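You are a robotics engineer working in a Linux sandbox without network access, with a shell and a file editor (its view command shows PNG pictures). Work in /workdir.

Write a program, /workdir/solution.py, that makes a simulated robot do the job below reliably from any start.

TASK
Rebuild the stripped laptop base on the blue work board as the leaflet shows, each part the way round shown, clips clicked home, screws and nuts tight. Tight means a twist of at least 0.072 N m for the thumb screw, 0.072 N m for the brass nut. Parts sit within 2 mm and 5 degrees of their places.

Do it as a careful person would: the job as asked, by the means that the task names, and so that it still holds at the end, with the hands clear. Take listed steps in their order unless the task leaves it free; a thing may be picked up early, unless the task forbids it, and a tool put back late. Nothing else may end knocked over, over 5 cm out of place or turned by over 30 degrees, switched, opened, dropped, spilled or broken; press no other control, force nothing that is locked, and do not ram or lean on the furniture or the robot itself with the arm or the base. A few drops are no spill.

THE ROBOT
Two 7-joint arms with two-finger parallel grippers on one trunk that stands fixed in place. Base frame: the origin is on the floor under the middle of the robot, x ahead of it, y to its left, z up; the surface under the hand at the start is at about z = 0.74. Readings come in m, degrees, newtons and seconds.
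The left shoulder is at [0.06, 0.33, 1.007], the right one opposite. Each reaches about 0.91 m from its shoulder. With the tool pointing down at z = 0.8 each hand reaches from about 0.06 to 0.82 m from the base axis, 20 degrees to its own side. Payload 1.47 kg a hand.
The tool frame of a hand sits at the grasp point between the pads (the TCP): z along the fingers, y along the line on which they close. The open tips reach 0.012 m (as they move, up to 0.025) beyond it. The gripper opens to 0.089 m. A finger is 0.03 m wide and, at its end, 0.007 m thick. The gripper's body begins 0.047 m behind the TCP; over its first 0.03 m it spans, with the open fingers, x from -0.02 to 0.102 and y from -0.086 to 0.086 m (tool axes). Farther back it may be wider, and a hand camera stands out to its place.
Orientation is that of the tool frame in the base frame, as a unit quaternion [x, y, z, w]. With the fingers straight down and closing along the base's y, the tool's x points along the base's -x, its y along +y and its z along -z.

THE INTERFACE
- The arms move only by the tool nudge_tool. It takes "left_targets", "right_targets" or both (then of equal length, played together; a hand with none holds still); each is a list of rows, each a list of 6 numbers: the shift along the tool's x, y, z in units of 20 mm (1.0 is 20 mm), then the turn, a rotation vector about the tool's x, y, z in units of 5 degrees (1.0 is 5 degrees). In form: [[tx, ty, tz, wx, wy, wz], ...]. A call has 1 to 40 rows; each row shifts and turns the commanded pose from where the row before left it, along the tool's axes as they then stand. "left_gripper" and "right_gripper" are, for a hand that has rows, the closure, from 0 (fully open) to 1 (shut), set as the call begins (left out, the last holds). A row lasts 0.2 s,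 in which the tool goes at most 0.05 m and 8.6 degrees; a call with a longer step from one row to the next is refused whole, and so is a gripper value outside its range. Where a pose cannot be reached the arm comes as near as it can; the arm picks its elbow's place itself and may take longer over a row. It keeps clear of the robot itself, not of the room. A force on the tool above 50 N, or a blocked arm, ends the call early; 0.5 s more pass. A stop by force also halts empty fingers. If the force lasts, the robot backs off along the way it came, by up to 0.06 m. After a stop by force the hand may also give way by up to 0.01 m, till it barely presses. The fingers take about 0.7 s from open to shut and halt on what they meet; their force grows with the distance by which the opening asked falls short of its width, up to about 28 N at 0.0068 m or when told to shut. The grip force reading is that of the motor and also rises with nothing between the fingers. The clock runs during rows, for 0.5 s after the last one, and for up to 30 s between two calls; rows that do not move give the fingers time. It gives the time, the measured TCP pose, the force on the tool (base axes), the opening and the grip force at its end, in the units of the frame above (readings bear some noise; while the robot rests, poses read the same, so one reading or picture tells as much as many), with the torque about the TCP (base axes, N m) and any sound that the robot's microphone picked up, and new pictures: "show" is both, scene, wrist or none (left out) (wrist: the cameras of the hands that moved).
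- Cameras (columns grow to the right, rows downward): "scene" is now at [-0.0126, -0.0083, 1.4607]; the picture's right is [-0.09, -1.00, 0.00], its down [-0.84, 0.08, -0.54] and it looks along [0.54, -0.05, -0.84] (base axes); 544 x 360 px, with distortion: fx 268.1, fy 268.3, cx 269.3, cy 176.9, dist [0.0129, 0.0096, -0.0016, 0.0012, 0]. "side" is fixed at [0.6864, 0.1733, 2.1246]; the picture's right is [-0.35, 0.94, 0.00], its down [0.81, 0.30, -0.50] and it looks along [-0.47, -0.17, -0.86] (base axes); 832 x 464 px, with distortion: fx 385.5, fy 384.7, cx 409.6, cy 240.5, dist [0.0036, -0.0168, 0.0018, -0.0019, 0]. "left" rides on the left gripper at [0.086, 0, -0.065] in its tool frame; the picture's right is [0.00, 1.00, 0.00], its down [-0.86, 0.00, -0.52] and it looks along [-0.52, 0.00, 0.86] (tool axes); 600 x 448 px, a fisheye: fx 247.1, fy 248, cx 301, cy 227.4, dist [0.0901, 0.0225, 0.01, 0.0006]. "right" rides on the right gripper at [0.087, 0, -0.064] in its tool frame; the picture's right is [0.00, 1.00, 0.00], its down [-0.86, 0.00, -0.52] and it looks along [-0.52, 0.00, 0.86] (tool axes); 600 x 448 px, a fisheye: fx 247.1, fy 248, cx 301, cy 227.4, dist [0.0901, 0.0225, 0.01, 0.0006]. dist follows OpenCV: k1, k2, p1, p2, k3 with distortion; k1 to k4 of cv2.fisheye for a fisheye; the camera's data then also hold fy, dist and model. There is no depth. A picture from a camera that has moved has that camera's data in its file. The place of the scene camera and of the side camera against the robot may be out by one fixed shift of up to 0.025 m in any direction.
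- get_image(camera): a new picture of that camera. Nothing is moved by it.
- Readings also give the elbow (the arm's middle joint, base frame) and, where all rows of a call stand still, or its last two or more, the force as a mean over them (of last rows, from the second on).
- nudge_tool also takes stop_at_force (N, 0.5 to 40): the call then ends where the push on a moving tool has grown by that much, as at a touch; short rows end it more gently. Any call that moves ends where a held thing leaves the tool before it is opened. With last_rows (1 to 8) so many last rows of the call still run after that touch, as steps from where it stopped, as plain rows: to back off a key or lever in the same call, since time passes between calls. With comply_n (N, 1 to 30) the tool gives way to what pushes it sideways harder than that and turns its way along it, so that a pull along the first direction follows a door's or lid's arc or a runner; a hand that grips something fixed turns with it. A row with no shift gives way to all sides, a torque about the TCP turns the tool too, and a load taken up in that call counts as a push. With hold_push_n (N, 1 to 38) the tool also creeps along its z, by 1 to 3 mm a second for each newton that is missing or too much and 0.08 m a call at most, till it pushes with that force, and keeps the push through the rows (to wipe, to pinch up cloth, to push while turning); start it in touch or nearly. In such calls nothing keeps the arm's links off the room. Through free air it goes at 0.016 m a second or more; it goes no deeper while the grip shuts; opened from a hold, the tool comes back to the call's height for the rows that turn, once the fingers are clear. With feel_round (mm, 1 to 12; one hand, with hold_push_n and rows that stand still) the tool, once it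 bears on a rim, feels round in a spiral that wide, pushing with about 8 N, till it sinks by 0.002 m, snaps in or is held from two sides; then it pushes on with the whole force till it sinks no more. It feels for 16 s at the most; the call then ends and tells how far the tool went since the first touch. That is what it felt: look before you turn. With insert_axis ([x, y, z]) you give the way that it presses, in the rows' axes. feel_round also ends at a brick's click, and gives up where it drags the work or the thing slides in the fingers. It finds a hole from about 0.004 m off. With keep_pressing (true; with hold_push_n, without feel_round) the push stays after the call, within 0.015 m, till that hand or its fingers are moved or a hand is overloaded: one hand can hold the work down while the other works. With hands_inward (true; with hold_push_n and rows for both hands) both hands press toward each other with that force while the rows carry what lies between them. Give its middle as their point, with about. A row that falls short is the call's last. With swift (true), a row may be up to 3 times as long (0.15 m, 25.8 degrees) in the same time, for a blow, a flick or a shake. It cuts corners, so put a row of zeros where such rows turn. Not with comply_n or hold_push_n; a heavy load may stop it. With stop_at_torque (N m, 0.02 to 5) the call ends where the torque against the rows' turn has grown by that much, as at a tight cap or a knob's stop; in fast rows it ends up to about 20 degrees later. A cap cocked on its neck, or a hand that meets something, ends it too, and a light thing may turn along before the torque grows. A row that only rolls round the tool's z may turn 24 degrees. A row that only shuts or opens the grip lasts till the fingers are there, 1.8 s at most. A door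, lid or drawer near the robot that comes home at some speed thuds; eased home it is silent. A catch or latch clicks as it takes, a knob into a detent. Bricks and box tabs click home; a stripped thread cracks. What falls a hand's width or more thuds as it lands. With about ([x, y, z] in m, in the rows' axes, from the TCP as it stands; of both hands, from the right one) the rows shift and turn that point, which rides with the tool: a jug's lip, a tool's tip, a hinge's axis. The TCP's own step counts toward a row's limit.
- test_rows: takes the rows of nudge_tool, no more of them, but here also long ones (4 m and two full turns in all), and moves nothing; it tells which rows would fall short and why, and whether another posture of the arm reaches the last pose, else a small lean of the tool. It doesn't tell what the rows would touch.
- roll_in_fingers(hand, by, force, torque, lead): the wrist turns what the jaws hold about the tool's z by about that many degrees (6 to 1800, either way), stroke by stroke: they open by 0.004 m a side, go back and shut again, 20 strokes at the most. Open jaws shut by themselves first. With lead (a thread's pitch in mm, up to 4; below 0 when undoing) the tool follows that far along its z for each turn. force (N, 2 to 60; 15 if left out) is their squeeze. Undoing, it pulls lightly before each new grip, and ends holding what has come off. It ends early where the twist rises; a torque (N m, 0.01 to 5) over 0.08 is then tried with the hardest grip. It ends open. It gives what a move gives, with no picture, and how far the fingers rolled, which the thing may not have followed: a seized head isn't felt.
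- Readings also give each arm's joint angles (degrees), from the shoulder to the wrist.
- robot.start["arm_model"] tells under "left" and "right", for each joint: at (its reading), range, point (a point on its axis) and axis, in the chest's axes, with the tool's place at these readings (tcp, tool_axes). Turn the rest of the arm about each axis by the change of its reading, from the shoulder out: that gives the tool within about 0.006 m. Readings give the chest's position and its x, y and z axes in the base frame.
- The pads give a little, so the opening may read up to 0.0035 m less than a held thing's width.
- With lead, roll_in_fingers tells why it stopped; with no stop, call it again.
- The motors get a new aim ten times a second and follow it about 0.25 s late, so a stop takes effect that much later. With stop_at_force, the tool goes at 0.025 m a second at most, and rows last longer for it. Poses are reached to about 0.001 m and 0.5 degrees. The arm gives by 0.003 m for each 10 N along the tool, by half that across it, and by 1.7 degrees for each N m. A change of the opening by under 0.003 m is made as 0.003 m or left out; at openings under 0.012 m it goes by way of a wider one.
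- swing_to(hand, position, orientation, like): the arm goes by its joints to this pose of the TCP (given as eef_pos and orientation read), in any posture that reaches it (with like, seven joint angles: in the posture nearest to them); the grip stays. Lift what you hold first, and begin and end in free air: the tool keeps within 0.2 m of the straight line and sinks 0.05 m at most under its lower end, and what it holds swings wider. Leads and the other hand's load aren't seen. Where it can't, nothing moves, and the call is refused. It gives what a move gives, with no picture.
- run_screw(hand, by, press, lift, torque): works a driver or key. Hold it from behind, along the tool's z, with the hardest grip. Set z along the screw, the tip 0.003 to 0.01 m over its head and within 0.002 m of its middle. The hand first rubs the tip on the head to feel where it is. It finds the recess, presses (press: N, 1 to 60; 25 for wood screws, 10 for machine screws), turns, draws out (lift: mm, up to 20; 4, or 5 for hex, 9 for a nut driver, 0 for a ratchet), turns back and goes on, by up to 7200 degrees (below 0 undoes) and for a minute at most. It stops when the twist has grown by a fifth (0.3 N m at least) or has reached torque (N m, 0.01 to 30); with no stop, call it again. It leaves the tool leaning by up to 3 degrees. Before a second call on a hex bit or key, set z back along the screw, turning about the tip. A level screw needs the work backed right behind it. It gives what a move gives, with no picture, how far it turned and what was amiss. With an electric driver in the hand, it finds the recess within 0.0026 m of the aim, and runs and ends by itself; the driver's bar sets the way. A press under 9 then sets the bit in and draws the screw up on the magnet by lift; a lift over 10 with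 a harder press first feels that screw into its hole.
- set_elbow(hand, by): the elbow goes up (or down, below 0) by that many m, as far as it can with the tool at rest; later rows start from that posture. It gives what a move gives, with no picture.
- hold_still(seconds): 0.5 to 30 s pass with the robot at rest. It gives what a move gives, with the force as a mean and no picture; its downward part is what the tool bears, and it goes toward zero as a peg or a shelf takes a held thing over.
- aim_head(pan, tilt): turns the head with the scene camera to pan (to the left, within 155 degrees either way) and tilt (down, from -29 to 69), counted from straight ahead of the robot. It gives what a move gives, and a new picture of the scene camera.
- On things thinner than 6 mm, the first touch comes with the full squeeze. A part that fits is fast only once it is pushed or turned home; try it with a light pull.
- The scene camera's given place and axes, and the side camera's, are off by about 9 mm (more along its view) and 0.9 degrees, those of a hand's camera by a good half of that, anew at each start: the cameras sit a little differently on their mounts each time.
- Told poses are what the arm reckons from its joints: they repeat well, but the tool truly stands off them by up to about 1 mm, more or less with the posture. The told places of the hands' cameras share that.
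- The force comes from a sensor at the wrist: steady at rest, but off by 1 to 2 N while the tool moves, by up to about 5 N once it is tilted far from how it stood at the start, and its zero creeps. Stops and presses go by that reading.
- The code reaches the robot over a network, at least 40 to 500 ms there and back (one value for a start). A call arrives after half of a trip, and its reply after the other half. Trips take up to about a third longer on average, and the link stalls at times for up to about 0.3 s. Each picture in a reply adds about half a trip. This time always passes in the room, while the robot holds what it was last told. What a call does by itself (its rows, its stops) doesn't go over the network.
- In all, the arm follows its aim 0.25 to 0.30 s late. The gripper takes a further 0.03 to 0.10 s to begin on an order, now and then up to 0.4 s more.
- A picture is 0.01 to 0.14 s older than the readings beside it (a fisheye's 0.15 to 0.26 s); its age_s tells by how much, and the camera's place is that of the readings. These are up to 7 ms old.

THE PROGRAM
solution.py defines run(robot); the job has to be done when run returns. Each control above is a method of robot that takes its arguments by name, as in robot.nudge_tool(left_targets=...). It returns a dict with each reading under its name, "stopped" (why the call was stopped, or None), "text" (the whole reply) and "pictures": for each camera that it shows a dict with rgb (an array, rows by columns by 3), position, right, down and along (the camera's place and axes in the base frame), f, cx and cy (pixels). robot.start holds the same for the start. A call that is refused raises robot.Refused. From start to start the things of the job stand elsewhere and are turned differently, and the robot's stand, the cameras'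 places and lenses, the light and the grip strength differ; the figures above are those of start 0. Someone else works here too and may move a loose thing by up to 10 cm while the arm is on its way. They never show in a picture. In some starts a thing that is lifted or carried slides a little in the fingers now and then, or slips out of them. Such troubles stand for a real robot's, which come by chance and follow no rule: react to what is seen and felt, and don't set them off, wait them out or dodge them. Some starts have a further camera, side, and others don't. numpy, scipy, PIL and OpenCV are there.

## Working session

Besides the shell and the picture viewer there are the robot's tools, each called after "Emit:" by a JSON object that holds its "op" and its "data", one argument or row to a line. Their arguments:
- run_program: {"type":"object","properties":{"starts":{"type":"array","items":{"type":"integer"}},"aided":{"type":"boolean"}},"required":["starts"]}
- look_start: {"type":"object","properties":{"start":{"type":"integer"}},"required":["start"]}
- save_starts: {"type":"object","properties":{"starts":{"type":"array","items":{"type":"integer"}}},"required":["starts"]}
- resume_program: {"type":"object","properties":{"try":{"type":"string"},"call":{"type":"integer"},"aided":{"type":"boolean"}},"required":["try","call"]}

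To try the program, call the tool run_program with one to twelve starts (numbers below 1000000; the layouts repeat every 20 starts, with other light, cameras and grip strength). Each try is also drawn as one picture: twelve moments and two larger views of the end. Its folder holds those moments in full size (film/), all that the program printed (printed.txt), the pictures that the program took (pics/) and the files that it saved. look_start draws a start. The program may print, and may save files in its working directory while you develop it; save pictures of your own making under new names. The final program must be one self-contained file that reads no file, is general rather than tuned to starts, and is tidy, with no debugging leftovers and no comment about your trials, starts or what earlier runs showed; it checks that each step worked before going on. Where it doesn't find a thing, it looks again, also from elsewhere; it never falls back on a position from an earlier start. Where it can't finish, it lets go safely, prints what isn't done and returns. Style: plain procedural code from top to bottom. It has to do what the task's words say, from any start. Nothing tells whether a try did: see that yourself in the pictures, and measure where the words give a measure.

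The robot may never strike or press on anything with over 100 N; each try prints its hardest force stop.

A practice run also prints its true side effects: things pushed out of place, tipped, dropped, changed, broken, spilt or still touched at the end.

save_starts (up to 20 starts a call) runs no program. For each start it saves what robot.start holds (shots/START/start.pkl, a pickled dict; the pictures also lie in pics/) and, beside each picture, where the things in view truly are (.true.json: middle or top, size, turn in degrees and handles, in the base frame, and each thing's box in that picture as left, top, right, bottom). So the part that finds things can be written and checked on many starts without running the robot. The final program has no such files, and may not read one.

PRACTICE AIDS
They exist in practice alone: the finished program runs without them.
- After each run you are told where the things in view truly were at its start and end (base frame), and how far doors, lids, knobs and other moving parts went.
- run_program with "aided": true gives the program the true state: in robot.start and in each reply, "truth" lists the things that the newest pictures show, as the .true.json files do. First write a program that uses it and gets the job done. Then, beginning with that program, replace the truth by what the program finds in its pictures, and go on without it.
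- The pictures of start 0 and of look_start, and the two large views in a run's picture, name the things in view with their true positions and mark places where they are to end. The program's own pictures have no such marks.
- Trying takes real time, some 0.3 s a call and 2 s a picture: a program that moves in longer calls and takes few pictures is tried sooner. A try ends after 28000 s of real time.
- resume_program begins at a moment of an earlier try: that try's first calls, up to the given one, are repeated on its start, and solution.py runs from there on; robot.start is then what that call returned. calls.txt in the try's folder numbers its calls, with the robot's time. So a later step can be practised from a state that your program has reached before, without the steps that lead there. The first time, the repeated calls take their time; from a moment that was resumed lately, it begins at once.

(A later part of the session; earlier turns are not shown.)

View /tmp/a.png

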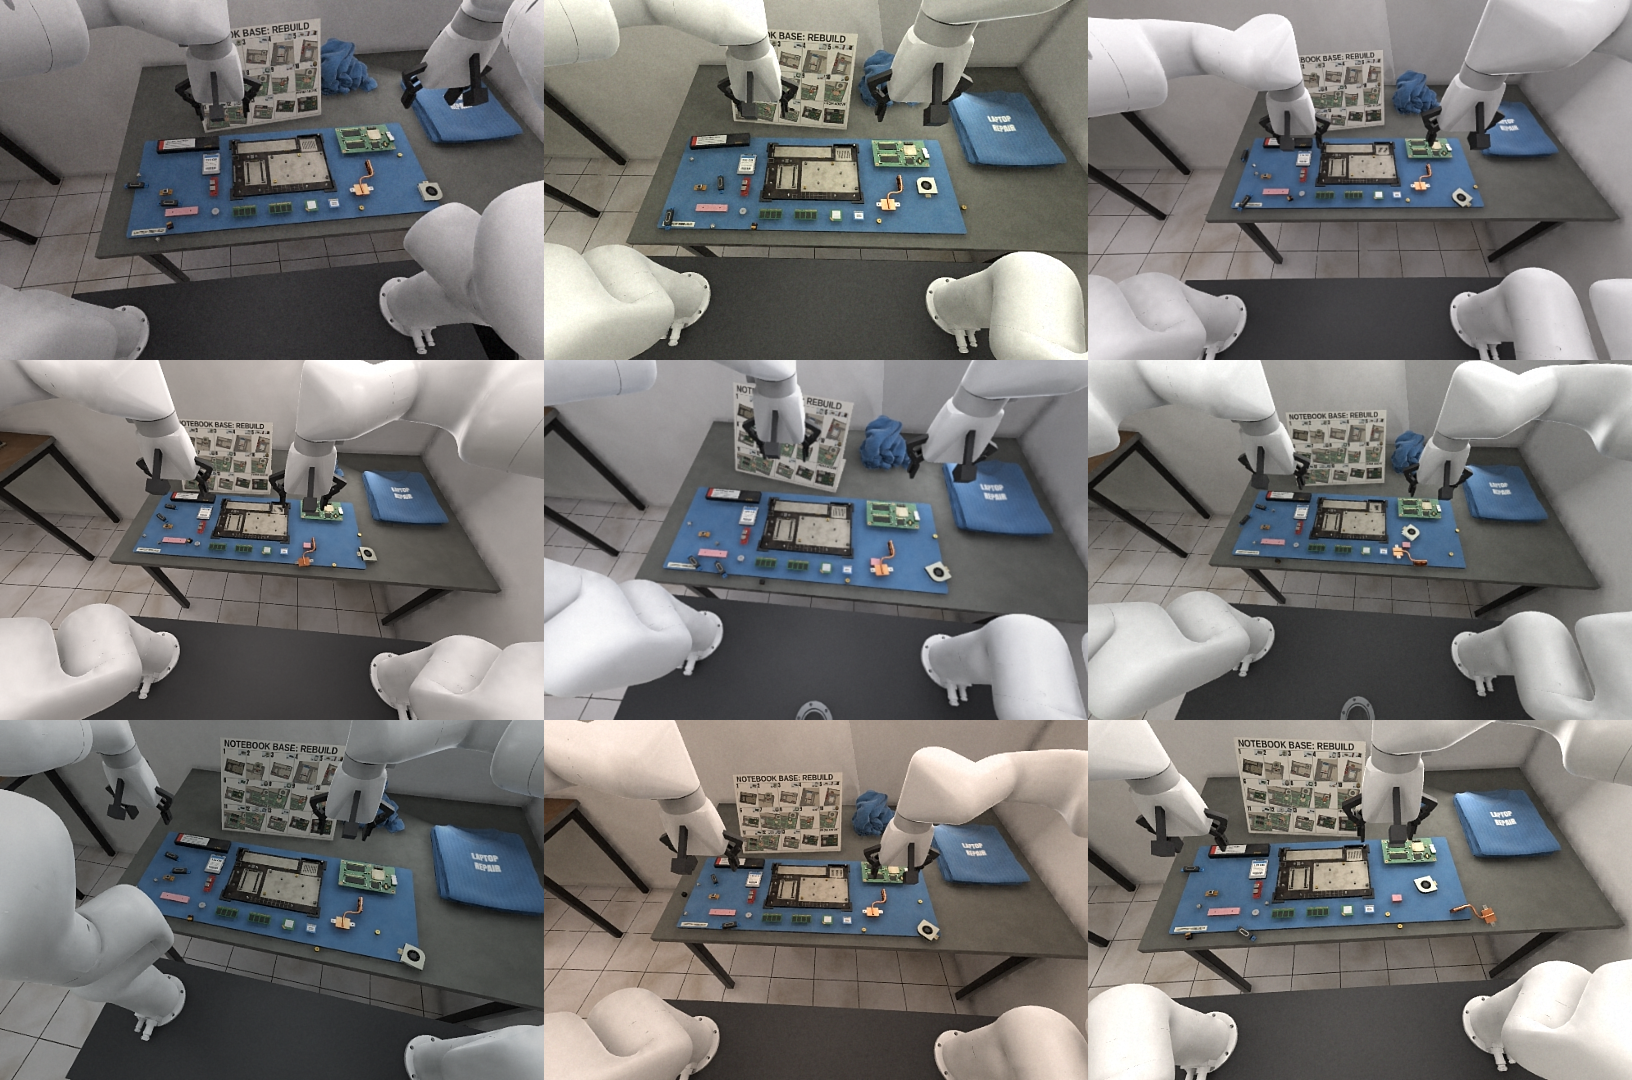

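View /tmp/b.png

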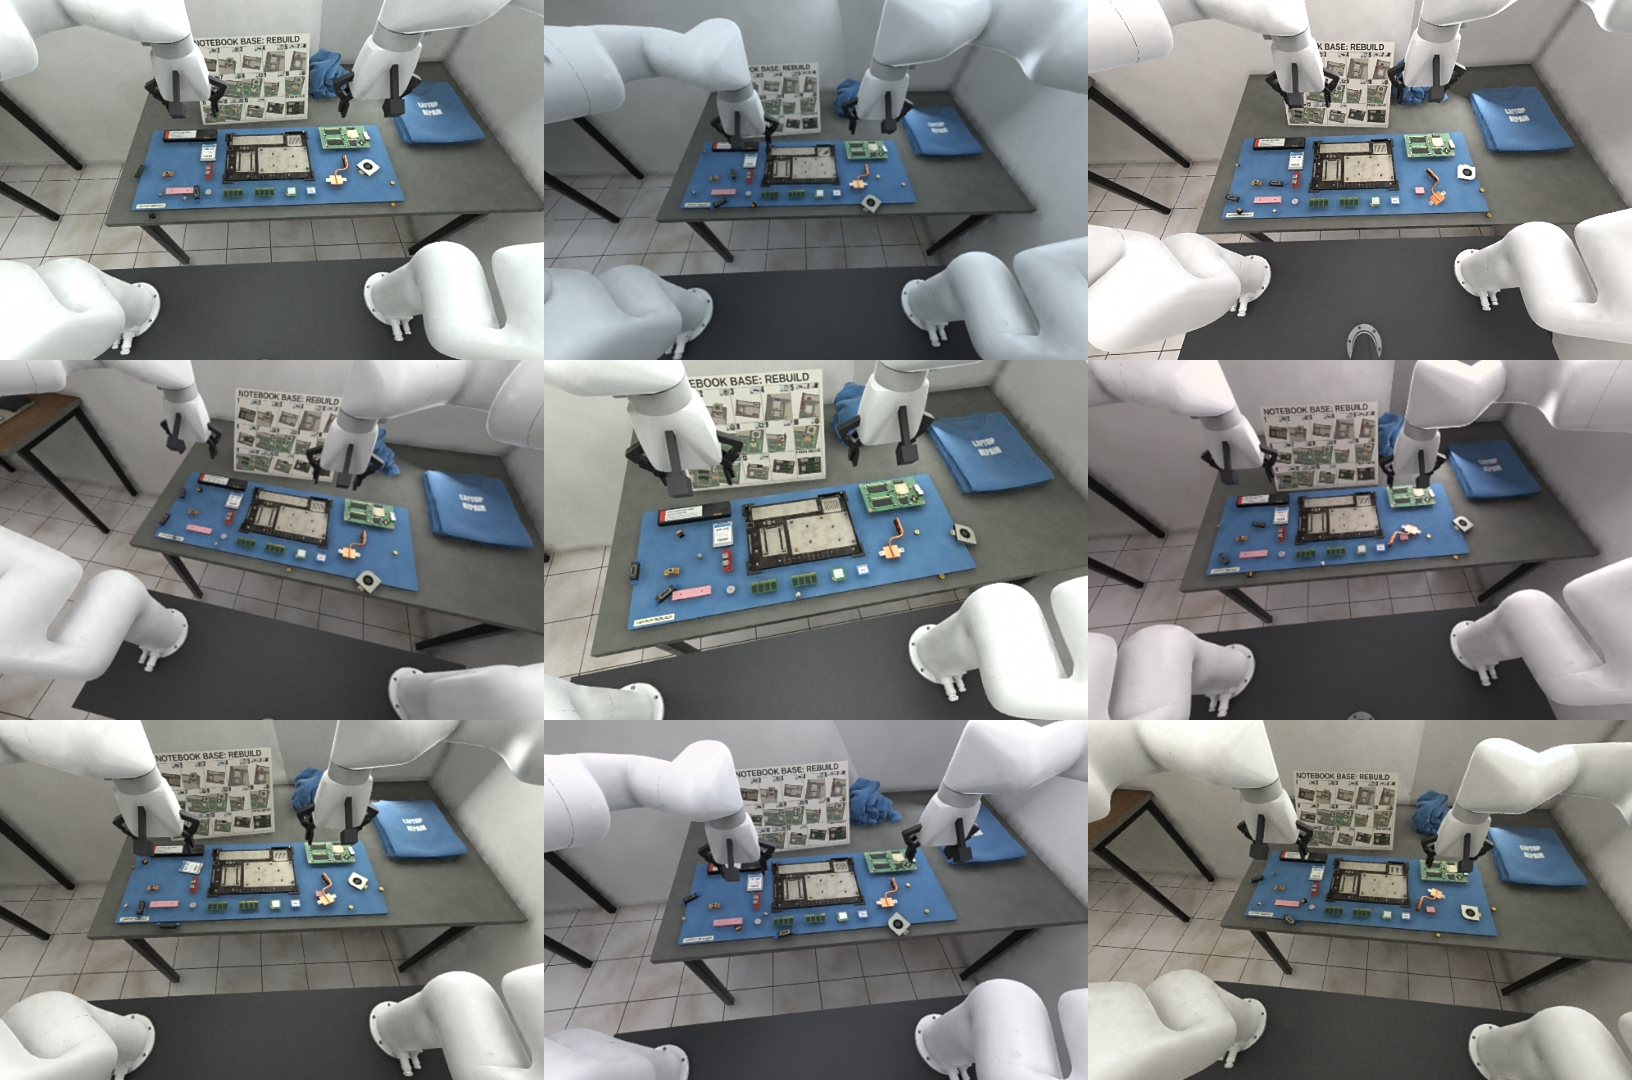

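```bash
cd /workdir; python3 - <<'E'
import json,glob,collections
import numpy as np
tab=collections.defaultdict(list)
for s in range(20):
    names={}
    for f in glob.glob(f'/workdir/shots/{s}/pics/*.true.json'):
        for t in json.load(open(f))['things']:
            names[(t['name'],tuple(t['centre']))]=t
    p=[t for t in names.values() if t['name']=='socket processor'][0]
    o=np.array(p['centre'][:2])-[0.335,-0.152]
    tab['0 offset'].append((s,o.round(3).tolist(),len(names)))
    for k in sorted(names):
        t=names[k]; tab[t['name']].append((s,(np.array(t['centre'][:2])-o).round(3).tolist(),t['yaw'],t['tilt'],t['foot_top_z']))
for k in sorted(tab):
    print(k)
    seen={}
    for r in tab[k]:
        seen.setdefault(str(r[1:]),[]).append(r[0])
    for a,b in seen.items(): print('   ',b,a)
E
```

```text
0 offset
    [0] ([0.0, 0.0], 16)
    [1, 11] ([-0.05, 0.1], 16)
    [2] ([0.1, 0.05], 16)
    [3] ([0.1, 0.2], 16)
    [4] ([-0.05, 0.15], 16)
    [5, 8, 12] ([0.05, 0.15], 16)
    [6, 18] ([0.0, 0.2], 16)
    [7] ([0.1, 0.15], 16)
    [9] ([0.05, 0.05], 16)
    [10, 15, 17] ([0.1, 0.1], 16)
    [13] ([-0.05, 0.0], 16)
    [14] ([0.05, 0.1], 16)
    [16] ([0.1, 0.0], 16)
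    [19] ([0.0, 0.05], 16)
brass nut
    [0] ([0.314, -0.292], -47.0, 0, [0.748, 0.758])
    [0] ([0.485, -0.466], -30.0, 0, [0.748, 0.758])
    [1] ([0.32, -0.275], 100.0, 0, [0.748, 0.758])
    [1] ([0.371, -0.534], 152.0, 0, [0.74, 0.75])
    [2] ([0.313, -0.254], -87.0, 0, [0.748, 0.758])
    [2] ([0.368, -0.509], 0.0, 0, [0.748, 0.758])
    [3] ([0.292, -0.402], -45.0, 0, [0.748, 0.758])
    [3] ([0.44, -0.517], 150.0, 0, [0.748, 0.758])
    [4] ([0.3, -0.22], 111.0, 0, [0.748, 0.758])
    [4] ([0.484, -0.509], 80.0, 0, [0.748, 0.758])
    [5] ([0.34, -0.471], 8.0, 0, [0.748, 0.758])
    [5] ([0.451, -0.515], -102.0, 0, [0.748, 0.758])
    [6] ([0.279, -0.244], -85.0, 0, [0.74, 0.75])
    [6] ([0.364, -0.406], 135.0, 0, [0.748, 0.758])
    [7] ([0.301, -0.272], 108.0, 0, [0.748, 0.758])
    [7] ([0.424, -0.478], -94.0, 0, [0.748, 0.758])
    [8] ([0.277, -0.303], -114.0, 0, [0.74, 0.75])
    [8] ([0.315, -0.271], -65.0, 0, [0.748, 0.758])
    [9] ([0.278, -0.476], -66.0, 90, [0.738, 0.754])
    [9] ([0.354, -0.494], -178.0, 0, [0.748, 0.758])
    [10] ([0.369, -0.487], 39.0, 0, [0.748, 0.758])
    [10] ([0.41, -0.395], 171.0, 0, [0.748, 0.758])
    [11] ([0.277, -0.515], 17.0, 0, [0.74, 0.75])
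    [11] ([0.364, -0.516], -13.0, 0, [0.748, 0.758])
    [12] ([0.271, -0.122], -69.0, 180, [0.74, 0.75])
    [12] ([0.41, -0.457], 120.0, 0, [0.748, 0.758])
    [13] ([0.283, -0.417], -124.0, 0, [0.74, 0.75])
    [13] ([0.419, -0.399], 177.0, 0, [0.748, 0.758])
    [14] ([0.279, -0.467], -41.0, 0, [0.74, 0.75])
    [14] ([0.366, -0.395], 11.0, 0, [0.748, 0.758])
    [15] ([0.313, -0.398], 101.0, 0, [0.748, 0.758])
    [15] ([0.382, -0.519], 75.0, 0, [0.748, 0.758])
    [16] ([0.325, -0.428], -68.0, 0, [0.748, 0.758])
    [16] ([0.44, -0.403], 64.0, 0, [0.748, 0.758])
    [17] ([0.275, -0.325], -27.0, 0, [0.74, 0.75])
    [17] ([0.399, -0.532], -71.0, 0, [0.74, 0.75])
    [18] ([0.295, -0.44], 118.0, 0, [0.748, 0.758])
    [18] ([0.375, -0.446], 51.0, 0, [0.748, 0.758])
    [19] ([0.276, -0.309], 33.0, 0, [0.74, 0.75])
    [19] ([0.323, -0.283], -75.0, 0, [0.748, 0.758])
laptop fan
    [0] ([0.351, -0.508], 88.0, 0, [0.748, 0.758])
    [1] ([0.435, -0.435], -90.0, 0, [0.748, 0.758])
    [2] ([0.32, -0.447], -52.0, 0, [0.748, 0.758])
    [3] ([0.352, -0.528], -173.0, 10, [0.74, 0.763])
    [4] ([0.356, -0.501], 27.0, 0, [0.748, 0.758])
    [5] ([0.436, -0.327], 138.0, 0, [0.748, 0.758])
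    [6] ([0.313, -0.495], 163.0, 0, [0.748, 0.758])
    [7] ([0.306, -0.48], -41.0, 0, [0.748, 0.758])
    [8] ([0.416, -0.408], 14.0, 0, [0.748, 0.758])
    [9] ([0.421, -0.425], -144.0, 0, [0.748, 0.758])
    [10] ([0.286, -0.338], -131.0, 12, [0.738, 0.766])
    [11] ([0.439, -0.484], 75.0, 0, [0.748, 0.758])
    [12] ([0.285, -0.366], -124.0, 12, [0.738, 0.766])
    [13] ([0.392, -0.525], 162.0, 12, [0.739, 0.765])
    [14] ([0.408, -0.531], -150.0, 9, [0.74, 0.763])
    [15] ([0.417, -0.449], -39.0, 0, [0.748, 0.758])
    [16] ([0.285, -0.323], -54.0, 12, [0.738, 0.766])
    [17] ([0.37, -0.447], -5.0, 0, [0.748, 0.758])
    [18] ([0.293, -0.53], 5.0, 11, [0.74, 0.763])
    [19] ([0.32, -0.514], 48.0, 0, [0.748, 0.758])
laptop heat sink
    [0, 1, 2, 6, 7, 9, 10, 12, 13, 16, 19] ([0.41, -0.315], -90.0, 0, [0.748, 0.773])
    [3] ([0.34, -0.298], -83.0, 12, [0.732, 0.775])
    [4] ([0.384, -0.326], -82.0, 0, [0.748, 0.773])
    [5] ([0.331, -0.314], -176.0, 12, [0.732, 0.775])
    [8] ([0.294, -0.527], 17.0, 18, [0.724, 0.775])
    [11] ([0.381, -0.346], -57.0, 12, [0.732, 0.775])
    [14] ([0.368, -0.311], 62.0, 9, [0.737, 0.78])
    [15] ([0.385, -0.315], -67.0, 0, [0.748, 0.773])
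    [17] ([0.408, -0.312], 74.0, 12, [0.732, 0.775])
    [18] ([0.354, -0.362], 79.0, 12, [0.732, 0.775])
laptop mainboard
    [0, 1, 2, 3, 4, 5, 6, 7, 8, 9, 10, 11, 12, 13, 14, 15, 16, 17, 18, 19] ([0.558, -0.37], -90.0, 0, [0.762, 0.779])
laptop memory
    [0, 1, 2, 3, 4, 5, 6, 7, 8, 9, 10, 11, 12, 13, 14, 15, 16, 17, 18, 19] ([0.335, -0.064], -90.0, 0, [0.756, 0.76])
    [0, 1, 2, 3, 4, 5, 6, 7, 8, 9, 10, 11, 12, 13, 14, 15, 16, 17, 18, 19] ([0.335, 0.038], -90.0, 0, [0.756, 0.76])
laptop speaker
    [0] ([0.382, 0.252], -95.0, 0, [0.748, 0.761])
    [0] ([0.452, 0.357], -94.0, 0, [0.748, 0.761])
    [1] ([0.319, 0.33], -172.0, 0, [0.748, 0.761])
    [1] ([0.436, 0.206], -166.0, 0, [0.748, 0.761])
    [2] ([0.312, 0.314], 158.0, 0, [0.748, 0.761])
    [2] ([0.532, 0.379], -1.0, 90, [0.74, 0.756])
    [3] ([0.464, 0.311], -122.0, 0, [0.748, 0.761])
    [3] ([0.529, 0.296], 82.0, 0, [0.748, 0.761])
    [4] ([0.304, 0.177], 42.0, 0, [0.748, 0.761])
    [4] ([0.316, 0.264], -129.0, 0, [0.748, 0.761])
    [5] ([0.451, 0.363], 149.0, 19, [0.739, 0.769])
    [5] ([0.525, 0.318], 75.0, 0, [0.748, 0.761])
    [6] ([0.455, 0.242], -80.0, 0, [0.748, 0.761])
    [6] ([0.511, 0.296], 77.0, 0, [0.748, 0.761])
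    [7] ([0.301, 0.176], -76.0, 0, [0.748, 0.761])
    [7] ([0.504, 0.29], 31.0, 0, [0.748, 0.761])
    [8] ([0.28, 0.142], 55.0, 13, [0.74, 0.765])
    [8] ([0.52, 0.354], 88.0, 0, [0.748, 0.761])
    [9] ([0.343, 0.158], -172.0, 0, [0.748, 0.761])
    [9] ([0.435, 0.365], -15.0, 27, [0.739, 0.767])
    [10] ([0.305, 0.219], 123.0, 0, [0.748, 0.761])
    [10] ([0.438, 0.194], 17.0, 0, [0.748, 0.761])
    [11] ([0.363, 0.337], 72.0, 0, [0.748, 0.761])
    [11] ([0.414, 0.195], -96.0, 0, [0.748, 0.761])
    [12] ([0.364, 0.352], -7.0, 0, [0.748, 0.761])
    [12] ([0.496, 0.342], 19.0, 0, [0.748, 0.761])
    [13] ([0.361, 0.276], -53.0, 0, [0.748, 0.761])
    [13] ([0.437, 0.357], 0.0, 0, [0.748, 0.761])
    [14] ([0.341, 0.31], 38.0, 0, [0.748, 0.761])
    [14] ([0.476, 0.213], 73.0, 0, [0.748, 0.761])
    [15] ([0.273, 0.189], 87.0, 90, [0.74, 0.756])
    [15] ([0.34, 0.287], 1.0, 0, [0.748, 0.761])
    [16] ([0.292, 0.036], -78.0, 0, [0.748, 0.761])
    [16] ([0.461, 0.351], -59.0, 0, [0.748, 0.761])
    [17] ([0.284, 0.185], -120.0, 17, [0.74, 0.767])
    [17] ([0.457, 0.367], 109.0, 11, [0.74, 0.767])
    [18] ([0.306, 0.218], -72.0, 0, [0.748, 0.761])
    [18] ([0.463, 0.299], -119.0, 0, [0.748, 0.761])
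    [19] ([0.339, 0.318], -97.0, 0, [0.748, 0.761])
    [19] ([0.385, 0.188], 100.0, 0, [0.748, 0.761])
orange switch card
    [0, 1, 2, 3, 4, 5, 6, 7, 8, 9, 10, 11, 12, 13, 14, 15, 16, 17, 18, 19] ([0.418, 0.265], -90.0, 0, [0.756, 0.765])
power jack
    [0] ([0.312, 0.243], -163.0, 0, [0.748, 0.761])
    [1] ([0.298, 0.081], -6.0, 0, [0.748, 0.761])
    [2] ([0.323, 0.159], -61.0, 0, [0.748, 0.761])
    [3] ([0.355, 0.154], -26.0, 0, [0.748, 0.761])
    [4] ([0.273, 0.039], -170.0, 90, [0.74, 0.756])
    [5] ([0.274, 0.177], 67.0, 90, [0.74, 0.754])
    [6] ([0.293, 0.139], 12.0, 0, [0.748, 0.761])
    [7] ([0.429, 0.383], -17.0, 90, [0.74, 0.756])
    [8] ([0.28, 0.3], -164.0, 0, [0.74, 0.753])
    [9] ([0.267, 0.289], -60.0, 90, [0.74, 0.754])
    [10] ([0.292, 0.093], -29.0, 0, [0.748, 0.761])
    [11] ([0.312, 0.302], 150.0, 0, [0.748, 0.761])
    [12] ([0.532, 0.284], -27.0, 0, [0.748, 0.761])
    [13] ([0.53, 0.249], -150.0, 0, [0.748, 0.761])
    [14] ([0.279, 0.219], 99.0, 0, [0.74, 0.753])
    [15] ([0.541, 0.321], 61.0, 0, [0.748, 0.761])
    [16] ([0.326, 0.183], 32.0, 0, [0.748, 0.761])
    [17] ([0.369, 0.154], -46.0, 0, [0.748, 0.761])
    [18] ([0.275, 0.03], -100.0, 90, [0.74, 0.754])
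    [19] ([0.304, 0.283], 104.0, 0, [0.748, 0.761])
red port card
    [0, 1, 2, 3, 4, 5, 6, 7, 8, 9, 10, 11, 12, 13, 14, 15, 16, 17, 18, 19] ([0.425, 0.125], -90.0, 0, [0.756, 0.765])
small drive
    [0, 1, 2, 3, 4, 5, 6, 7, 8, 9, 10, 11, 12, 13, 14, 16, 17, 18, 19] ([0.51, 0.135], -90.0, 0, [0.748, 0.756])
    [15] ([0.509, 0.148], -13.0, 0, [0.748, 0.756])
socket processor
    [0, 1, 2, 3, 4, 5, 6, 7, 8, 9, 10, 11, 12, 13, 14, 15, 16, 17, 18, 19] ([0.335, -0.152], -90.0, 0, [0.756, 0.758])
thumb screw
    [0] ([0.281, 0.273], -34.0, 90, [0.74, 0.752])
    [0] ([0.487, 0.357], 87.0, 90, [0.748, 0.76])
    [1] ([0.295, 0.201], 142.0, 90, [0.748, 0.76])
    [1] ([0.524, 0.323], 148.0, 90, [0.748, 0.76])
    [2] ([0.432, 0.308], 153.0, 90, [0.748, 0.76])
    [2] ([0.475, 0.325], -13.0, 90, [0.748, 0.76])
    [3] ([0.337, 0.272], -30.0, 90, [0.748, 0.76])
    [3] ([0.36, 0.342], -95.0, 90, [0.748, 0.76])
    [4] ([0.388, 0.209], -57.0, 90, [0.748, 0.76])
    [4] ([0.458, 0.329], -18.0, 90, [0.748, 0.76])
    [5] ([0.345, 0.284], 36.0, 90, [0.746, 0.762])
    [5] ([0.506, 0.256], -40.0, 90, [0.746, 0.762])
    [6] ([0.362, 0.349], -54.0, 90, [0.748, 0.76])
    [6] ([0.404, 0.304], -19.0, 90, [0.748, 0.76])
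    [7] ([0.34, 0.345], 152.0, 90, [0.748, 0.76])
    [7] ([0.476, 0.34], -63.0, 90, [0.748, 0.76])
    [8] ([0.375, 0.29], 15.0, 90, [0.746, 0.762])
    [8] ([0.376, 0.092], -86.0, 90, [0.746, 0.762])
    [9] ([0.321, 0.197], 100.0, 90, [0.748, 0.76])
    [9] ([0.336, 0.274], -84.0, 90, [0.748, 0.76])
    [10] ([0.349, 0.327], -97.0, 90, [0.748, 0.76])
    [10] ([0.56, 0.34], -76.0, 90, [0.748, 0.76])
    [11] ([0.307, 0.185], -155.0, 90, [0.748, 0.76])
    [11] ([0.499, 0.354], 42.0, 90, [0.748, 0.76])
    [12] ([0.304, 0.285], -84.0, 90, [0.746, 0.762])
    [12] ([0.308, 0.133], 19.0, 90, [0.746, 0.762])
    [13] ([0.297, -0.044], -87.0, 90, [0.748, 0.76])
    [13] ([0.448, 0.196], -108.0, 90, [0.748, 0.76])
    [14] ([0.292, -0.017], -90.0, 90, [0.748, 0.76])
    [14] ([0.482, 0.357], -12.0, 90, [0.748, 0.76])
    [15] ([0.35, 0.339], 136.0, 90, [0.748, 0.76])
    [15] ([0.513, 0.354], -128.0, 90, [0.748, 0.76])
    [16] ([0.372, 0.097], -9.0, 90, [0.748, 0.76])
    [16] ([0.381, 0.355], -9.0, 90, [0.748, 0.76])
    [17] ([0.344, 0.319], -81.0, 90, [0.748, 0.76])
    [17] ([0.487, 0.305], -28.0, 90, [0.748, 0.76])
    [18] ([0.376, 0.325], -39.0, 90, [0.748, 0.76])
    [18] ([0.491, 0.211], 8.0, 90, [0.748, 0.76])
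    [19] ([0.293, -0.015], 53.0, 90, [0.746, 0.762])
    [19] ([0.464, 0.208], -87.0, 90, [0.746, 0.762])
```

Emit:
{"op": "look_start", "data": {
  "start": 3
}}

```text
time: 0.0
left_eef_pos: [0.3911, 0.2476, 1.08]
left_orientation: [0.0, 1.0, 0.0, -0.001]
left_force: [0.0, 0.0, 0.0]
left_moment: [0.0, 0.0, 0.0]
left_finger_gap: 0.0887
left_grasp_force: 0.1
left_joint angles: [46.1, -29.8, -24.0, 123.4, -11.7, 84.4, -153.9]
left_elbow: [0.0031, 0.42, 1.285]
right_eef_pos: [0.3893, -0.0488, 1.0605]
right_orientation: [-0.001, 1.0, 0.0, 0.002]
right_force: [0.0, 0.0, 0.0]
right_moment: [0.0, 0.0, 0.0]
right_finger_gap: 0.0887
right_grasp_force: 0.0
right_joint angles: [41.9, -9.2, -1.2, 111.5, -0.3, 77.6, -139.4]
right_elbow: [0.0648, -0.327, 1.3049]
chest position: [0.0002, -0.0, 1.0069]
chest axes: [[1.0, 0.0004, 0.0], [-0.0004, 1.0, 0.0], [0.0, 0.0, 1.0]]
head pan, tilt: [4.9, 52.9]
pictures: runs/002_start3/pics/000_scene.png, runs/002_start3/pics/000_right.png, runs/002_start3/pics/000_left.png, runs/002_start3/pics/000_side.png
```

View /workdir/runs/002_start3/pics/000_right.png

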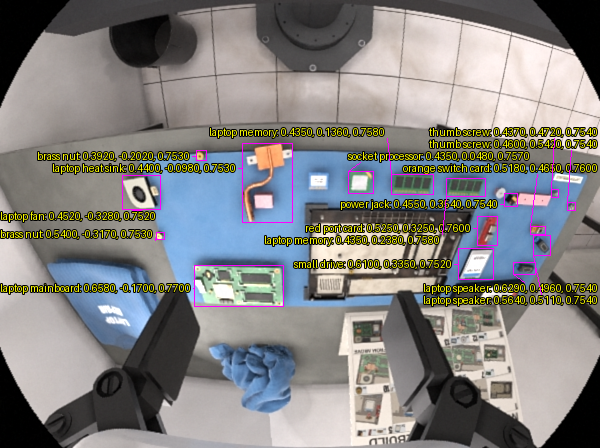

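```bash
cd /workdir; ls runs runs/*; which gcc g++ cc clang; python3 -c "import numba" ; python3 -c "import matplotlib"; python3 -c "import torch"; python3 -c "import sklearn"; python3 -c "import skimage"; ls $(python3 -c "import cv2,os;print(os.path.dirname(os.path.dirname(cv2.__file__)))")
```

```text
runs:
002_start3

runs/002_start3:
pics
cv2
opencv_python_headless-4.12.0.88.dist-info
opencv_python_headless.libs
robot_link.pywhich: no gcc in (/usr/local/sbin:/usr/local/bin:/usr/sbin:/usr/bin:/sbin:/bin)
which: no g++ in (/usr/local/sbin:/usr/local/bin:/usr/sbin:/usr/bin:/sbin:/bin)
which: no cc in (/usr/local/sbin:/usr/local/bin:/usr/sbin:/usr/bin:/sbin:/bin)
which: no clang in (/usr/local/sbin:/usr/local/bin:/usr/sbin:/usr/bin:/sbin:/bin)
Traceback (most recent call last):
  File "<string>", line 1, in <module>
    import numba
ModuleNotFoundError: No module named 'numba'
Traceback (most recent call last):
  File "<string>", line 1, in <module>
    import matplotlib
ModuleNotFoundError: No module named 'matplotlib'
Traceback (most recent call last):
  File "<string>", line 1, in <module>
    import torch
ModuleNotFoundError: No module named 'torch'
Traceback (most recent call last):
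  File "<string>", line 1, in <module>
    import sklearn
ModuleNotFoundError: No module named 'sklearn'
Traceback (most recent call last):
  File "<string>", line 1, in <module>
    import skimage
ModuleNotFoundError: No module named 'skimage'
```

```bash
mkdir -p /workdir/dev; cd /workdir/dev; cat > base.py <<'E'
import math
import numpy as np
import cv2
from scipy.spatial.transform import Rotation as Rot

DOWN = np.diag([-1.0, 1.0, -1.0])


def rot(axis, deg):
    return Rot.from_rotvec(np.array(axis, float) / np.linalg.norm(axis) * math.radians(deg)).as_matrix()


def down(yaw=0.0, pitch=0.0, roll=0.0):
    return rot([0, 0, 1], yaw) @ DOWN @ rot([0, 1, 0], pitch) @ rot([1, 0, 0], roll)


def cam_axes(pic):
    return np.array([pic["right"], pic["down"], pic["along"]], float).T


def project(pic, pts):
    q = (np.asarray(pts, float) - np.array(pic["position"])) @ cam_axes(pic)
    d = pic["dist"]
    if pic["model"] == "fisheye":
        r = np.hypot(q[..., 0], q[..., 1]) + 1e-12
        t = np.arctan2(r, q[..., 2])
        t2 = t * t
        s = t * (1 + t2 * (d[0] + t2 * (d[1] + t2 * (d[2] + t2 * d[3])))) / r
        x, y = q[..., 0] * s, q[..., 1] * s
    else:
        z = np.maximum(q[..., 2], 1e-6)
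        a, b = q[..., 0] / z, q[..., 1] / z
        r2 = a * a + b * b
        s = 1 + r2 * (d[0] + r2 * (d[1] + r2 * d[4]))
        x = a * s + 2 * d[2] * a * b + d[3] * (r2 + 2 * a * a)
        y = b * s + d[2] * (r2 + 2 * b * b) + 2 * d[3] * a * b
    return np.stack([x * pic["f"] + pic["cx"], y * pic["fy"] + pic["cy"]], -1)


def rays(pic, px):
    px = np.asarray(px, float)
    x, y = (px[..., 0] - pic["cx"]) / pic["f"], (px[..., 1] - pic["cy"]) / pic["fy"]
    d = pic["dist"]
    if pic["model"] == "fisheye":
        r = np.hypot(x, y) + 1e-12
        t = r.copy()
        for _ in range(8):
            t2 = t * t
            t = t - (t * (1 + t2 * (d[0] + t2 * (d[1] + t2 * (d[2] + t2 * d[3])))) - r) / (1 + t2 * (3 * d[0] + t2 * (5 * d[1] + t2 * (7 * d[2] + 9 * t2 * d[3]))))
        q = np.stack([x / r * np.sin(t), y / r * np.sin(t), np.cos(t)], -1)
    else:
        a, b = x.copy(), y.copy()
        for _ in range(8):
            r2 = a * a + b * b
            s = 1 + r2 * (d[0] + r2 * (d[1] + r2 * d[4]))
            a, b = (x - 2 * d[2] * a * b - d[3] * (r2 + 2 * a * a)) / s, (y - d[2] * (r2 + 2 * b * b) - 2 * d[3] * a * b) / s
        q = np.stack([a, b, np.ones_like(a)], -1)
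        q /= np.linalg.norm(q, axis=-1, keepdims=True)
    return q @ cam_axes(pic).T


def on_plane(pic, px, z):
    r = rays(pic, px)
    o = np.array(pic["position"])
    return o + r * ((z - o[2]) / r[..., 2])[..., None]


def warp(pic, origin, ex, ey, w, h, interp=cv2.INTER_CUBIC):
    u, v = np.meshgrid(np.arange(w), np.arange(h))
    m = project(pic, np.asarray(origin) + u[..., None] * np.asarray(ex) + v[..., None] * np.asarray(ey)).astype(np.float32)
    return cv2.remap(pic["rgb"], m[..., 0], m[..., 1], interp)


def plan_view(pic, centre, size, res):
    """x up, y to the left"""
    w, h = int(size[1] / res), int(size[0] / res)
    o = np.array(centre, float) + [(h - 1) / 2 * res, (w - 1) / 2 * res, 0]
    return warp(pic, o, [0, -res, 0], [-res, 0, 0], w, h)
E
cat > mot.py <<'E'

class S:
    robot = None
    last = None


def pose(hand):
    return np.array(S.last[hand + "_eef_pos"], float), Rot.from_quat(S.last[hand + "_orientation"]).as_matrix()


def rows_to(p0, R0, p1, R1, step=0.04, turn=8.0, n=None):
    w = Rot.from_matrix(R0.T @ R1).as_rotvec()
    if n is None:
        n = max(1, math.ceil(np.linalg.norm(p1 - p0) / step), math.ceil(math.degrees(np.linalg.norm(w)) / turn))
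    rows = []
    for i in range(n):
        R = R0 @ Rot.from_rotvec(w * i / n).as_matrix()
        rows.append([float(v) for v in np.r_[R.T @ (p1 - p0) / n / 0.02, np.degrees(w) / n / 5]])
    return rows


def move(hand, p=None, R=None, grip=None, step=0.04, turn=8.0, still=0, **kw):
    p0, R0 = pose(hand)
    p = p0 if p is None else np.array(p, float)
    R = R0 if R is None else R
    rows = rows_to(p0, R0, p, R, step, turn) + [[0.0] * 6] * still
    if grip is not None:
        kw[hand + "_gripper"] = grip
    while rows:
        r = S.robot.nudge_tool(**{hand + "_targets": rows[:40]}, **kw)
        S.last = {**S.last, **r}
        rows = rows[40:]
        if r["stopped"]:
            break
    return r


def snap(cam, name=None):
    r = S.robot.get_image(camera=cam)
    pic = r["pictures"][cam]
    if name:
        import pickle
        pickle.dump((pic, {k: v for k, v in S.last.items() if k not in ("pictures", "arm_model")}), open(name + ".pkl", "wb"))
    return pic
E
cat > /tmp/m.py <<'E'
import sys; sys.path.insert(0,'/workdir/dev')
from base import *
import pickle
d=pickle.load(open('/workdir/shots/0/start.pkl','rb'))
p=d['pictures']['scene']
print(on_plane(p,[[205,130],[320,122],[230,140],[326,135],[232,200],[338,191]],0.74))
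cv2.imwrite('/tmp/a.png',np.vstack([plan_view(d['pictures'][c],[0.48,-0.08,0.75],(0.5,1.1),0.001) for c in ('left','right')])[:,:,::-1])
E
python3 /tmp/m.py
```

```text
[[ 0.66525035  0.16003223  0.74      ]
 [ 0.66524507 -0.25780413  0.74      ]
 [ 0.61039016  0.07149804  0.74      ]
 [ 0.60157487 -0.26683058  0.74      ]
 [ 0.3735265   0.0689774   0.74      ]
 [ 0.37445044 -0.2569652   0.74      ]]
```

View /tmp/a.png

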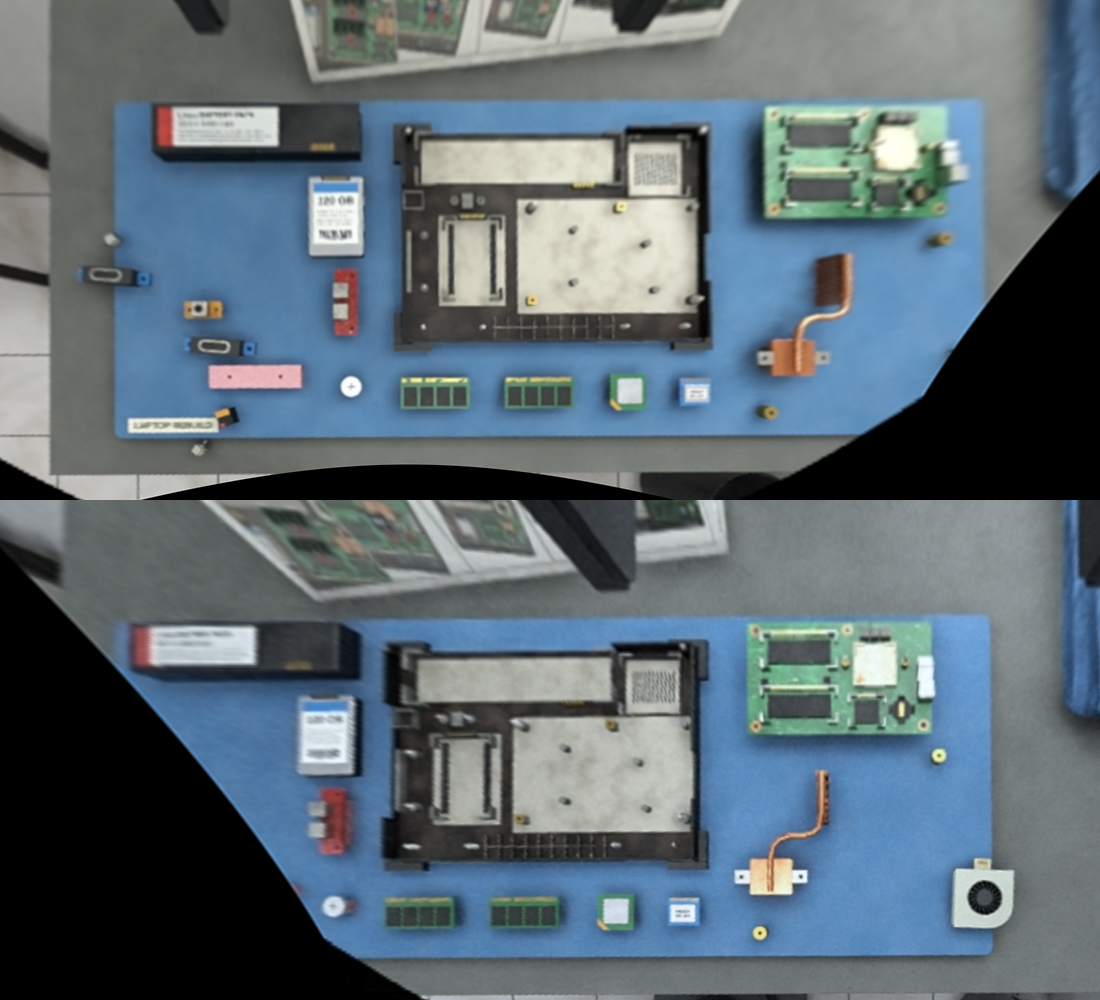

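```bash
cd /workdir; cat > dev/t1.py <<'E'

def run(robot):
    S.robot, S.last = robot, robot.start
    print(robot.start.keys())
    print(robot.start.get("truth"))
    move("left", [0.40, 0.3, 1.05])
    r = robot.aim_head(pan=-3, tilt=40)
    import pickle
    pickle.dump((r["pictures"]["scene"], {}), open("head.pkl", "wb"))
    r = move("left", [0.55, 0.05, 0.92], down(0, 35))
    print(r["text"])
    snap("left", "l0")
    r = move("right", [0.55, -0.17, 0.92], down(0, 35))
    print(r["text"])
    snap("right", "l1")
E
cat dev/base.py dev/mot.py dev/t1.py > solution.py; python3 -c "
import solution as s; print(s.down(0,35)); print(s.down(0,-35))"
```

```text
[[-0.81915204  0.         -0.57357644]
 [ 0.          1.          0.        ]
 [ 0.57357644  0.         -0.81915204]]
[[-0.81915204  0.          0.57357644]
 [ 0.          1.          0.        ]
 [-0.57357644  0.         -0.81915204]]
```

```bash
cd /workdir; sed -i 's/down(0, 35)/down(0, -35)/' dev/t1.py; cat dev/base.py dev/mot.py dev/t1.py > solution.py
```

```text
(no output)
```

Emit:
{"op": "run_program", "data": {
  "starts": [0],
  "aided": true
}}

```text
start 0: the program ran to its end; ended at 9 s after 6 calls; force stops 0; side effects: none; picture: runs/003_start0/film.png
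truly, at the start (base frame, m): laptop speaker middle [0.382, 0.252, 0.754], turned -95.0 degrees; laptop speaker middle [0.452, 0.357, 0.754], turned -94.0 degrees; red port card middle [0.425, 0.125, 0.76], turned -90.0 degrees; orange switch card middle [0.418, 0.265, 0.76], turned -90.0 degrees; laptop mainboard middle [0.558, -0.37, 0.77], turned -90.0 degrees; socket processor middle [0.335, -0.152, 0.757], turned -90.0 degrees; laptop heat sink middle [0.41, -0.315, 0.761], turned -90.0 degrees; laptop fan middle [0.351, -0.508, 0.753], turned 88.0 degrees; power jack middle [0.312, 0.243, 0.754], turned -163.0 degrees; small drive middle [0.51, 0.135, 0.752], turned -90.0 degrees; thumb screw middle [0.487, 0.357, 0.754], turned 87.0 degrees; thumb screw middle [0.281, 0.273, 0.746], turned -34.0 degrees; brass nut middle [0.485, -0.466, 0.753], turned -30.0 degrees; brass nut middle [0.314, -0.292, 0.753], turned -47.0 degrees; laptop memory middle [0.335, 0.038, 0.758], turned -90.0 degrees; laptop memory middle [0.335, -0.064, 0.758], turned -90.0 degrees
truly, at the end (base frame, m): laptop speaker middle [0.382, 0.252, 0.754], turned -95.0 degrees; laptop speaker middle [0.452, 0.357, 0.754], turned -94.0 degrees; red port card middle [0.425, 0.125, 0.76], turned -90.0 degrees; orange switch card middle [0.418, 0.265, 0.76], turned -90.0 degrees; laptop mainboard middle [0.558, -0.37, 0.77], turned -90.0 degrees; socket processor middle [0.335, -0.152, 0.757], turned -90.0 degrees; laptop heat sink middle [0.41, -0.315, 0.761], turned -90.0 degrees; laptop fan middle [0.351, -0.508, 0.753], turned 88.0 degrees; power jack middle [0.312, 0.243, 0.754], turned -163.0 degrees; small drive middle [0.51, 0.135, 0.752], turned -90.0 degrees; thumb screw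 middle [0.281, 0.273, 0.746], turned -34.0 degrees; laptop memory middle [0.335, 0.038, 0.758], turned -90.0 degrees; laptop memory middle [0.335, -0.064, 0.758], turned -90.0 degrees; radio card middle [0.335, -0.218, 0.757], turned -90.0 degrees; clock cell middle [0.342, 0.12, 0.758], turned -90.0 degrees; long battery middle [0.592, 0.21, 0.757], turned -90.0 degrees
': 0, 'foot_top_z': [0.748, 0.756]}, {'name': 'thumb screw', 'centre': [0.487, 0.357, 0.754], 'size': [0.012, 0.012, 0.015], 'yaw': 87.0, 'tilt': 90, 'foot_top_z': [0.748, 0.76]}, {'name': 'thumb screw', 'centre': [0.281, 0.273, 0.746], 'size': [0.012, 0.012, 0.015], 'yaw': -34.0, 'tilt': 90, 'foot_top_z': [0.74, 0.752]}, {'name': 'brass nut', 'centre': [0.485, -0.466, 0.753], 'size': [0.012, 0.012, 0.01], 'yaw': -30.0, 'tilt': 0, 'foot_top_z': [0.748, 0.758]}, {'name': 'brass nut', 'centre': [0.314, -0.292, 0.753], 'size': [0.012, 0.012, 0.01], 'yaw': -47.0, 'tilt': 0, 'foot_top_z': [0.748, 0.758]}, {'name': 'laptop memory', 'centre': [0.335, 0.038, 0.758], 'size': [0.068, 0.03, 0.004], 'yaw': -90.0, 'tilt': 0, 'foot_top_z': [0.756, 0.76]}, {'name': 'laptop memory', 'centre': [0.335, -0.064, 0.758], 'size': [0.068, 0.03, 0.004], 'yaw': -90.0, 'tilt': 0, 'foot_top_z': [0.756, 0.76]}]
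time: 7.0
left_eef_pos: [0.5502, 0.0505, 0.9208]
left_orientation: [0.0, 0.954, 0.0, 0.301]
left_force: [-0.2, -0.1, 0.3]
left_moment: [0.01, -0.01, 0.0]
left_finger_gap: 0.0888
left_grasp_force: 0.1
left_joint angles: [20.7, 7.4, 11.5, 126.1, -51.8, 24.4, -104.5]
left_elbow: [0.139, 0.2891, 1.291]
right_eef_pos: [0.4277, -0.3881, 1.0413]
right_orientation: [0.0, 1.0, 0.0, 0.0]
right_force: [0.0, 0.0, -0.1]
right_moment: [0.0, 0.0, 0.0]
right_finger_gap: 0.0888
right_grasp_force: 0.1
right_joint angles: [-61.6, -29.9, 42.0, 124.6, 19.8, 79.2, 152.5]
right_elbow: [0.0383, -0.2149, 1.28]
left joints allow a turn about the tool's z of: [70.0, -280.0]
chest position: [-0.0001, -0.0001, 1.0071]
chest axes: [[1.0, 0.0, 0.0], [0.0, 1.0, 0.0], [0.0, 0.0, 1.0]]
head pan, tilt: [-3.1, 40.0]
time: 9.2
left_eef_pos: [0.5501, 0.051, 0.9203]
left_orientation: [0.0, 0.954, 0.0, 0.301]
left_force: [0.2, 0.1, -0.2]
left_moment: [0.0, 0.01, 0.0]
left_finger_gap: 0.0888
left_grasp_force: 0.0
left_joint angles: [20.7, 7.4, 11.5, 126.2, -51.9, 24.4, -104.4]
left_elbow: [0.1399, 0.289, 1.291]
right_eef_pos: [0.5502, -0.1697, 0.9203]
right_orientation: [0.001, 0.954, -0.001, 0.299]
right_force: [-0.2, 0.3, 0.8]
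right_moment: [-0.03, 0.04, -0.03]
right_finger_gap: 0.0888
right_grasp_force: 0.0
right_joint angles: [-66.4, -33.8, 90.6, 137.6, 58.5, 17.7, 161.1]
right_elbow: [0.0429, -0.159, 1.2499]
right joints allow a turn about the tool's z of: [20.0, -360.0]
chest position: [-0.0002, -0.0001, 1.0071]
chest axes: [[1.0, 0.0, 0.0], [0.0, 1.0, -0.0001], [0.0, 0.0001, 1.0]]
head pan, tilt: [-3.1, 40.0]
```

```bash
cd /workdir; ls -R runs/003_start0; cat runs/003_start0/calls.txt; head -c 600 runs/003_start0/printed.txt; ls
```

```text
runs/003_start0:
calls.txt
film
film.png
head.pkl
l0.pkl
l1.pkl
pics
printed.txt
solution.py

runs/003_start0/film:
00_0s.png
01_0s.png
02_4s.png
03_4s.png
04_4s.png
05_4s.png
06_9s.png
07_9s.png
08_9s.png
09_9s.png
10_9s.png
11_9s.png

runs/003_start0/pics:
000_left.json
000_left.png
000_right.json
000_right.png
000_scene.json
000_scene.png
000_side.json
000_side.png
002_scene.json
002_scene.png
004_left.json
004_left.png
007_right.json
007_right.png
1 2.8 s nudge_tool
2 4.0 s aim_head
3 7.0 s nudge_tool
4 7.1 s get_image
5 9.2 s nudge_tool
6 9.2 s get_image
dict_keys(['stopped', 'text', 'time', 'left_eef_pos', 'left_orientation', 'left_force', 'left_moment', 'left_finger_gap', 'left_grasp_force', 'left_joint angles', 'left_elbow', 'right_eef_pos', 'right_orientation', 'right_force', 'right_moment', 'right_finger_gap', 'right_grasp_force', 'right_joint angles', 'right_elbow', 'chest position', 'chest axes', 'head pan, tilt', 'truth', 'pictures', 'arm_model'])
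[{'name': 'laptop speaker', 'centre': [0.382, 0.252, 0.754], 'size': [0.07, 0.016, 0.013], 'yaw': -95.0, 'tilt': 0, 'foot_top_z': [0.748, 0.761]}, {'name': 'laptop speaker', 'centre': [0.452,dev
pics
runs
shots
solution.py
start0
```

View /workdir/runs/003_start0/film.png

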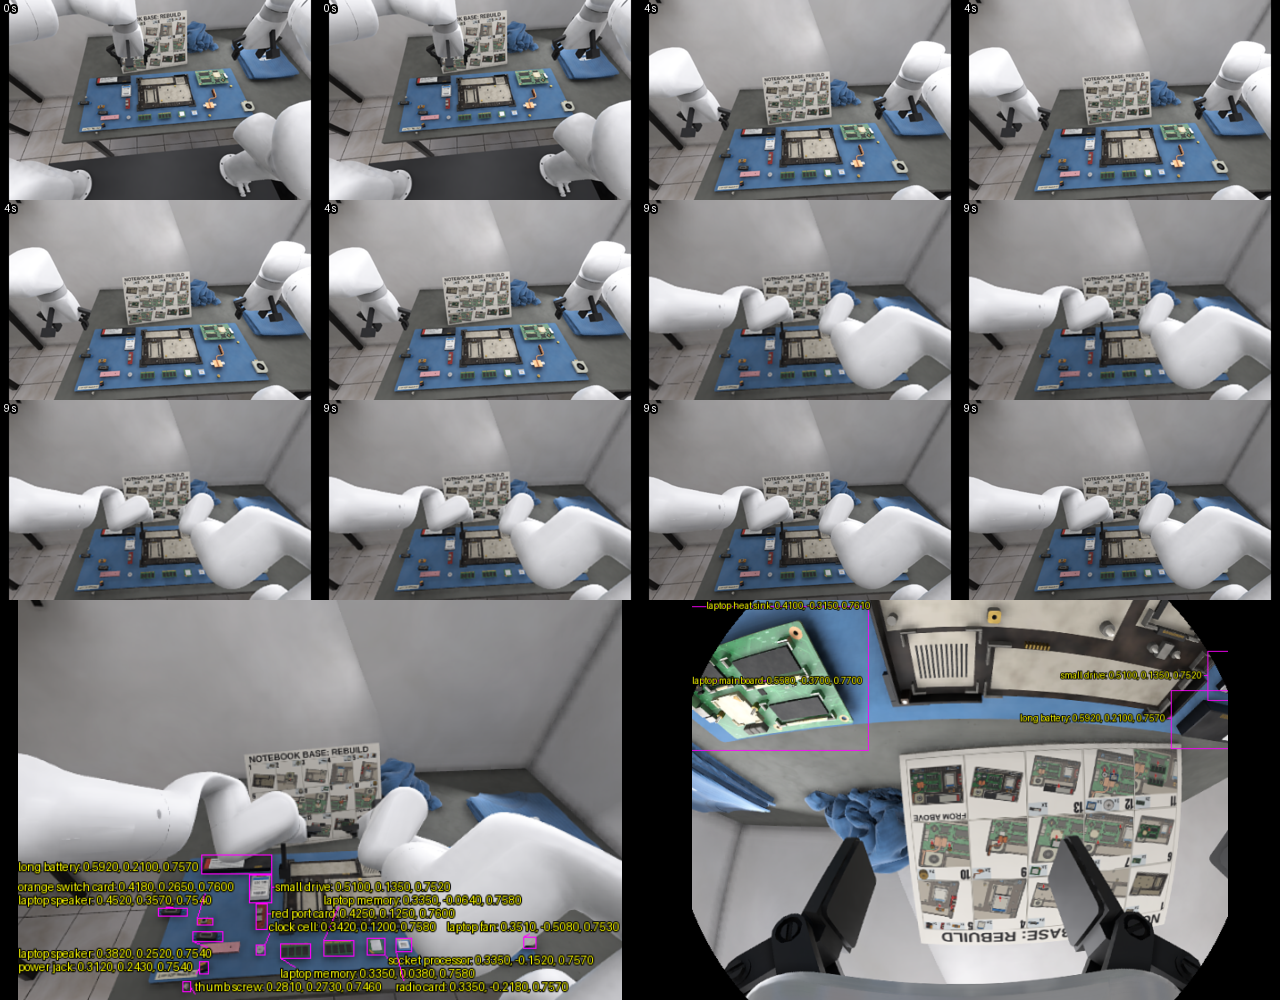

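```bash
cd /workdir; cat > /tmp/m.py <<'E'
import sys; sys.path.insert(0,'/workdir/dev')
from base import *
import pickle
a=pickle.load(open('runs/003_start0/l0.pkl','rb'))[0]
b=pickle.load(open('runs/003_start0/l1.pkl','rb'))[0]
h=pickle.load(open('runs/003_start0/head.pkl','rb'))[0]
cv2.imwrite('/tmp/a.png',np.hstack([a['rgb'],b['rgb'],cv2.resize(h['rgb'][100:250,190:370],None,fx=3,fy=3,interpolation=cv2.INTER_CUBIC)[:448]])[:,:,::-1])
E
python3 /tmp/m.py
```

```text
(no output)
```

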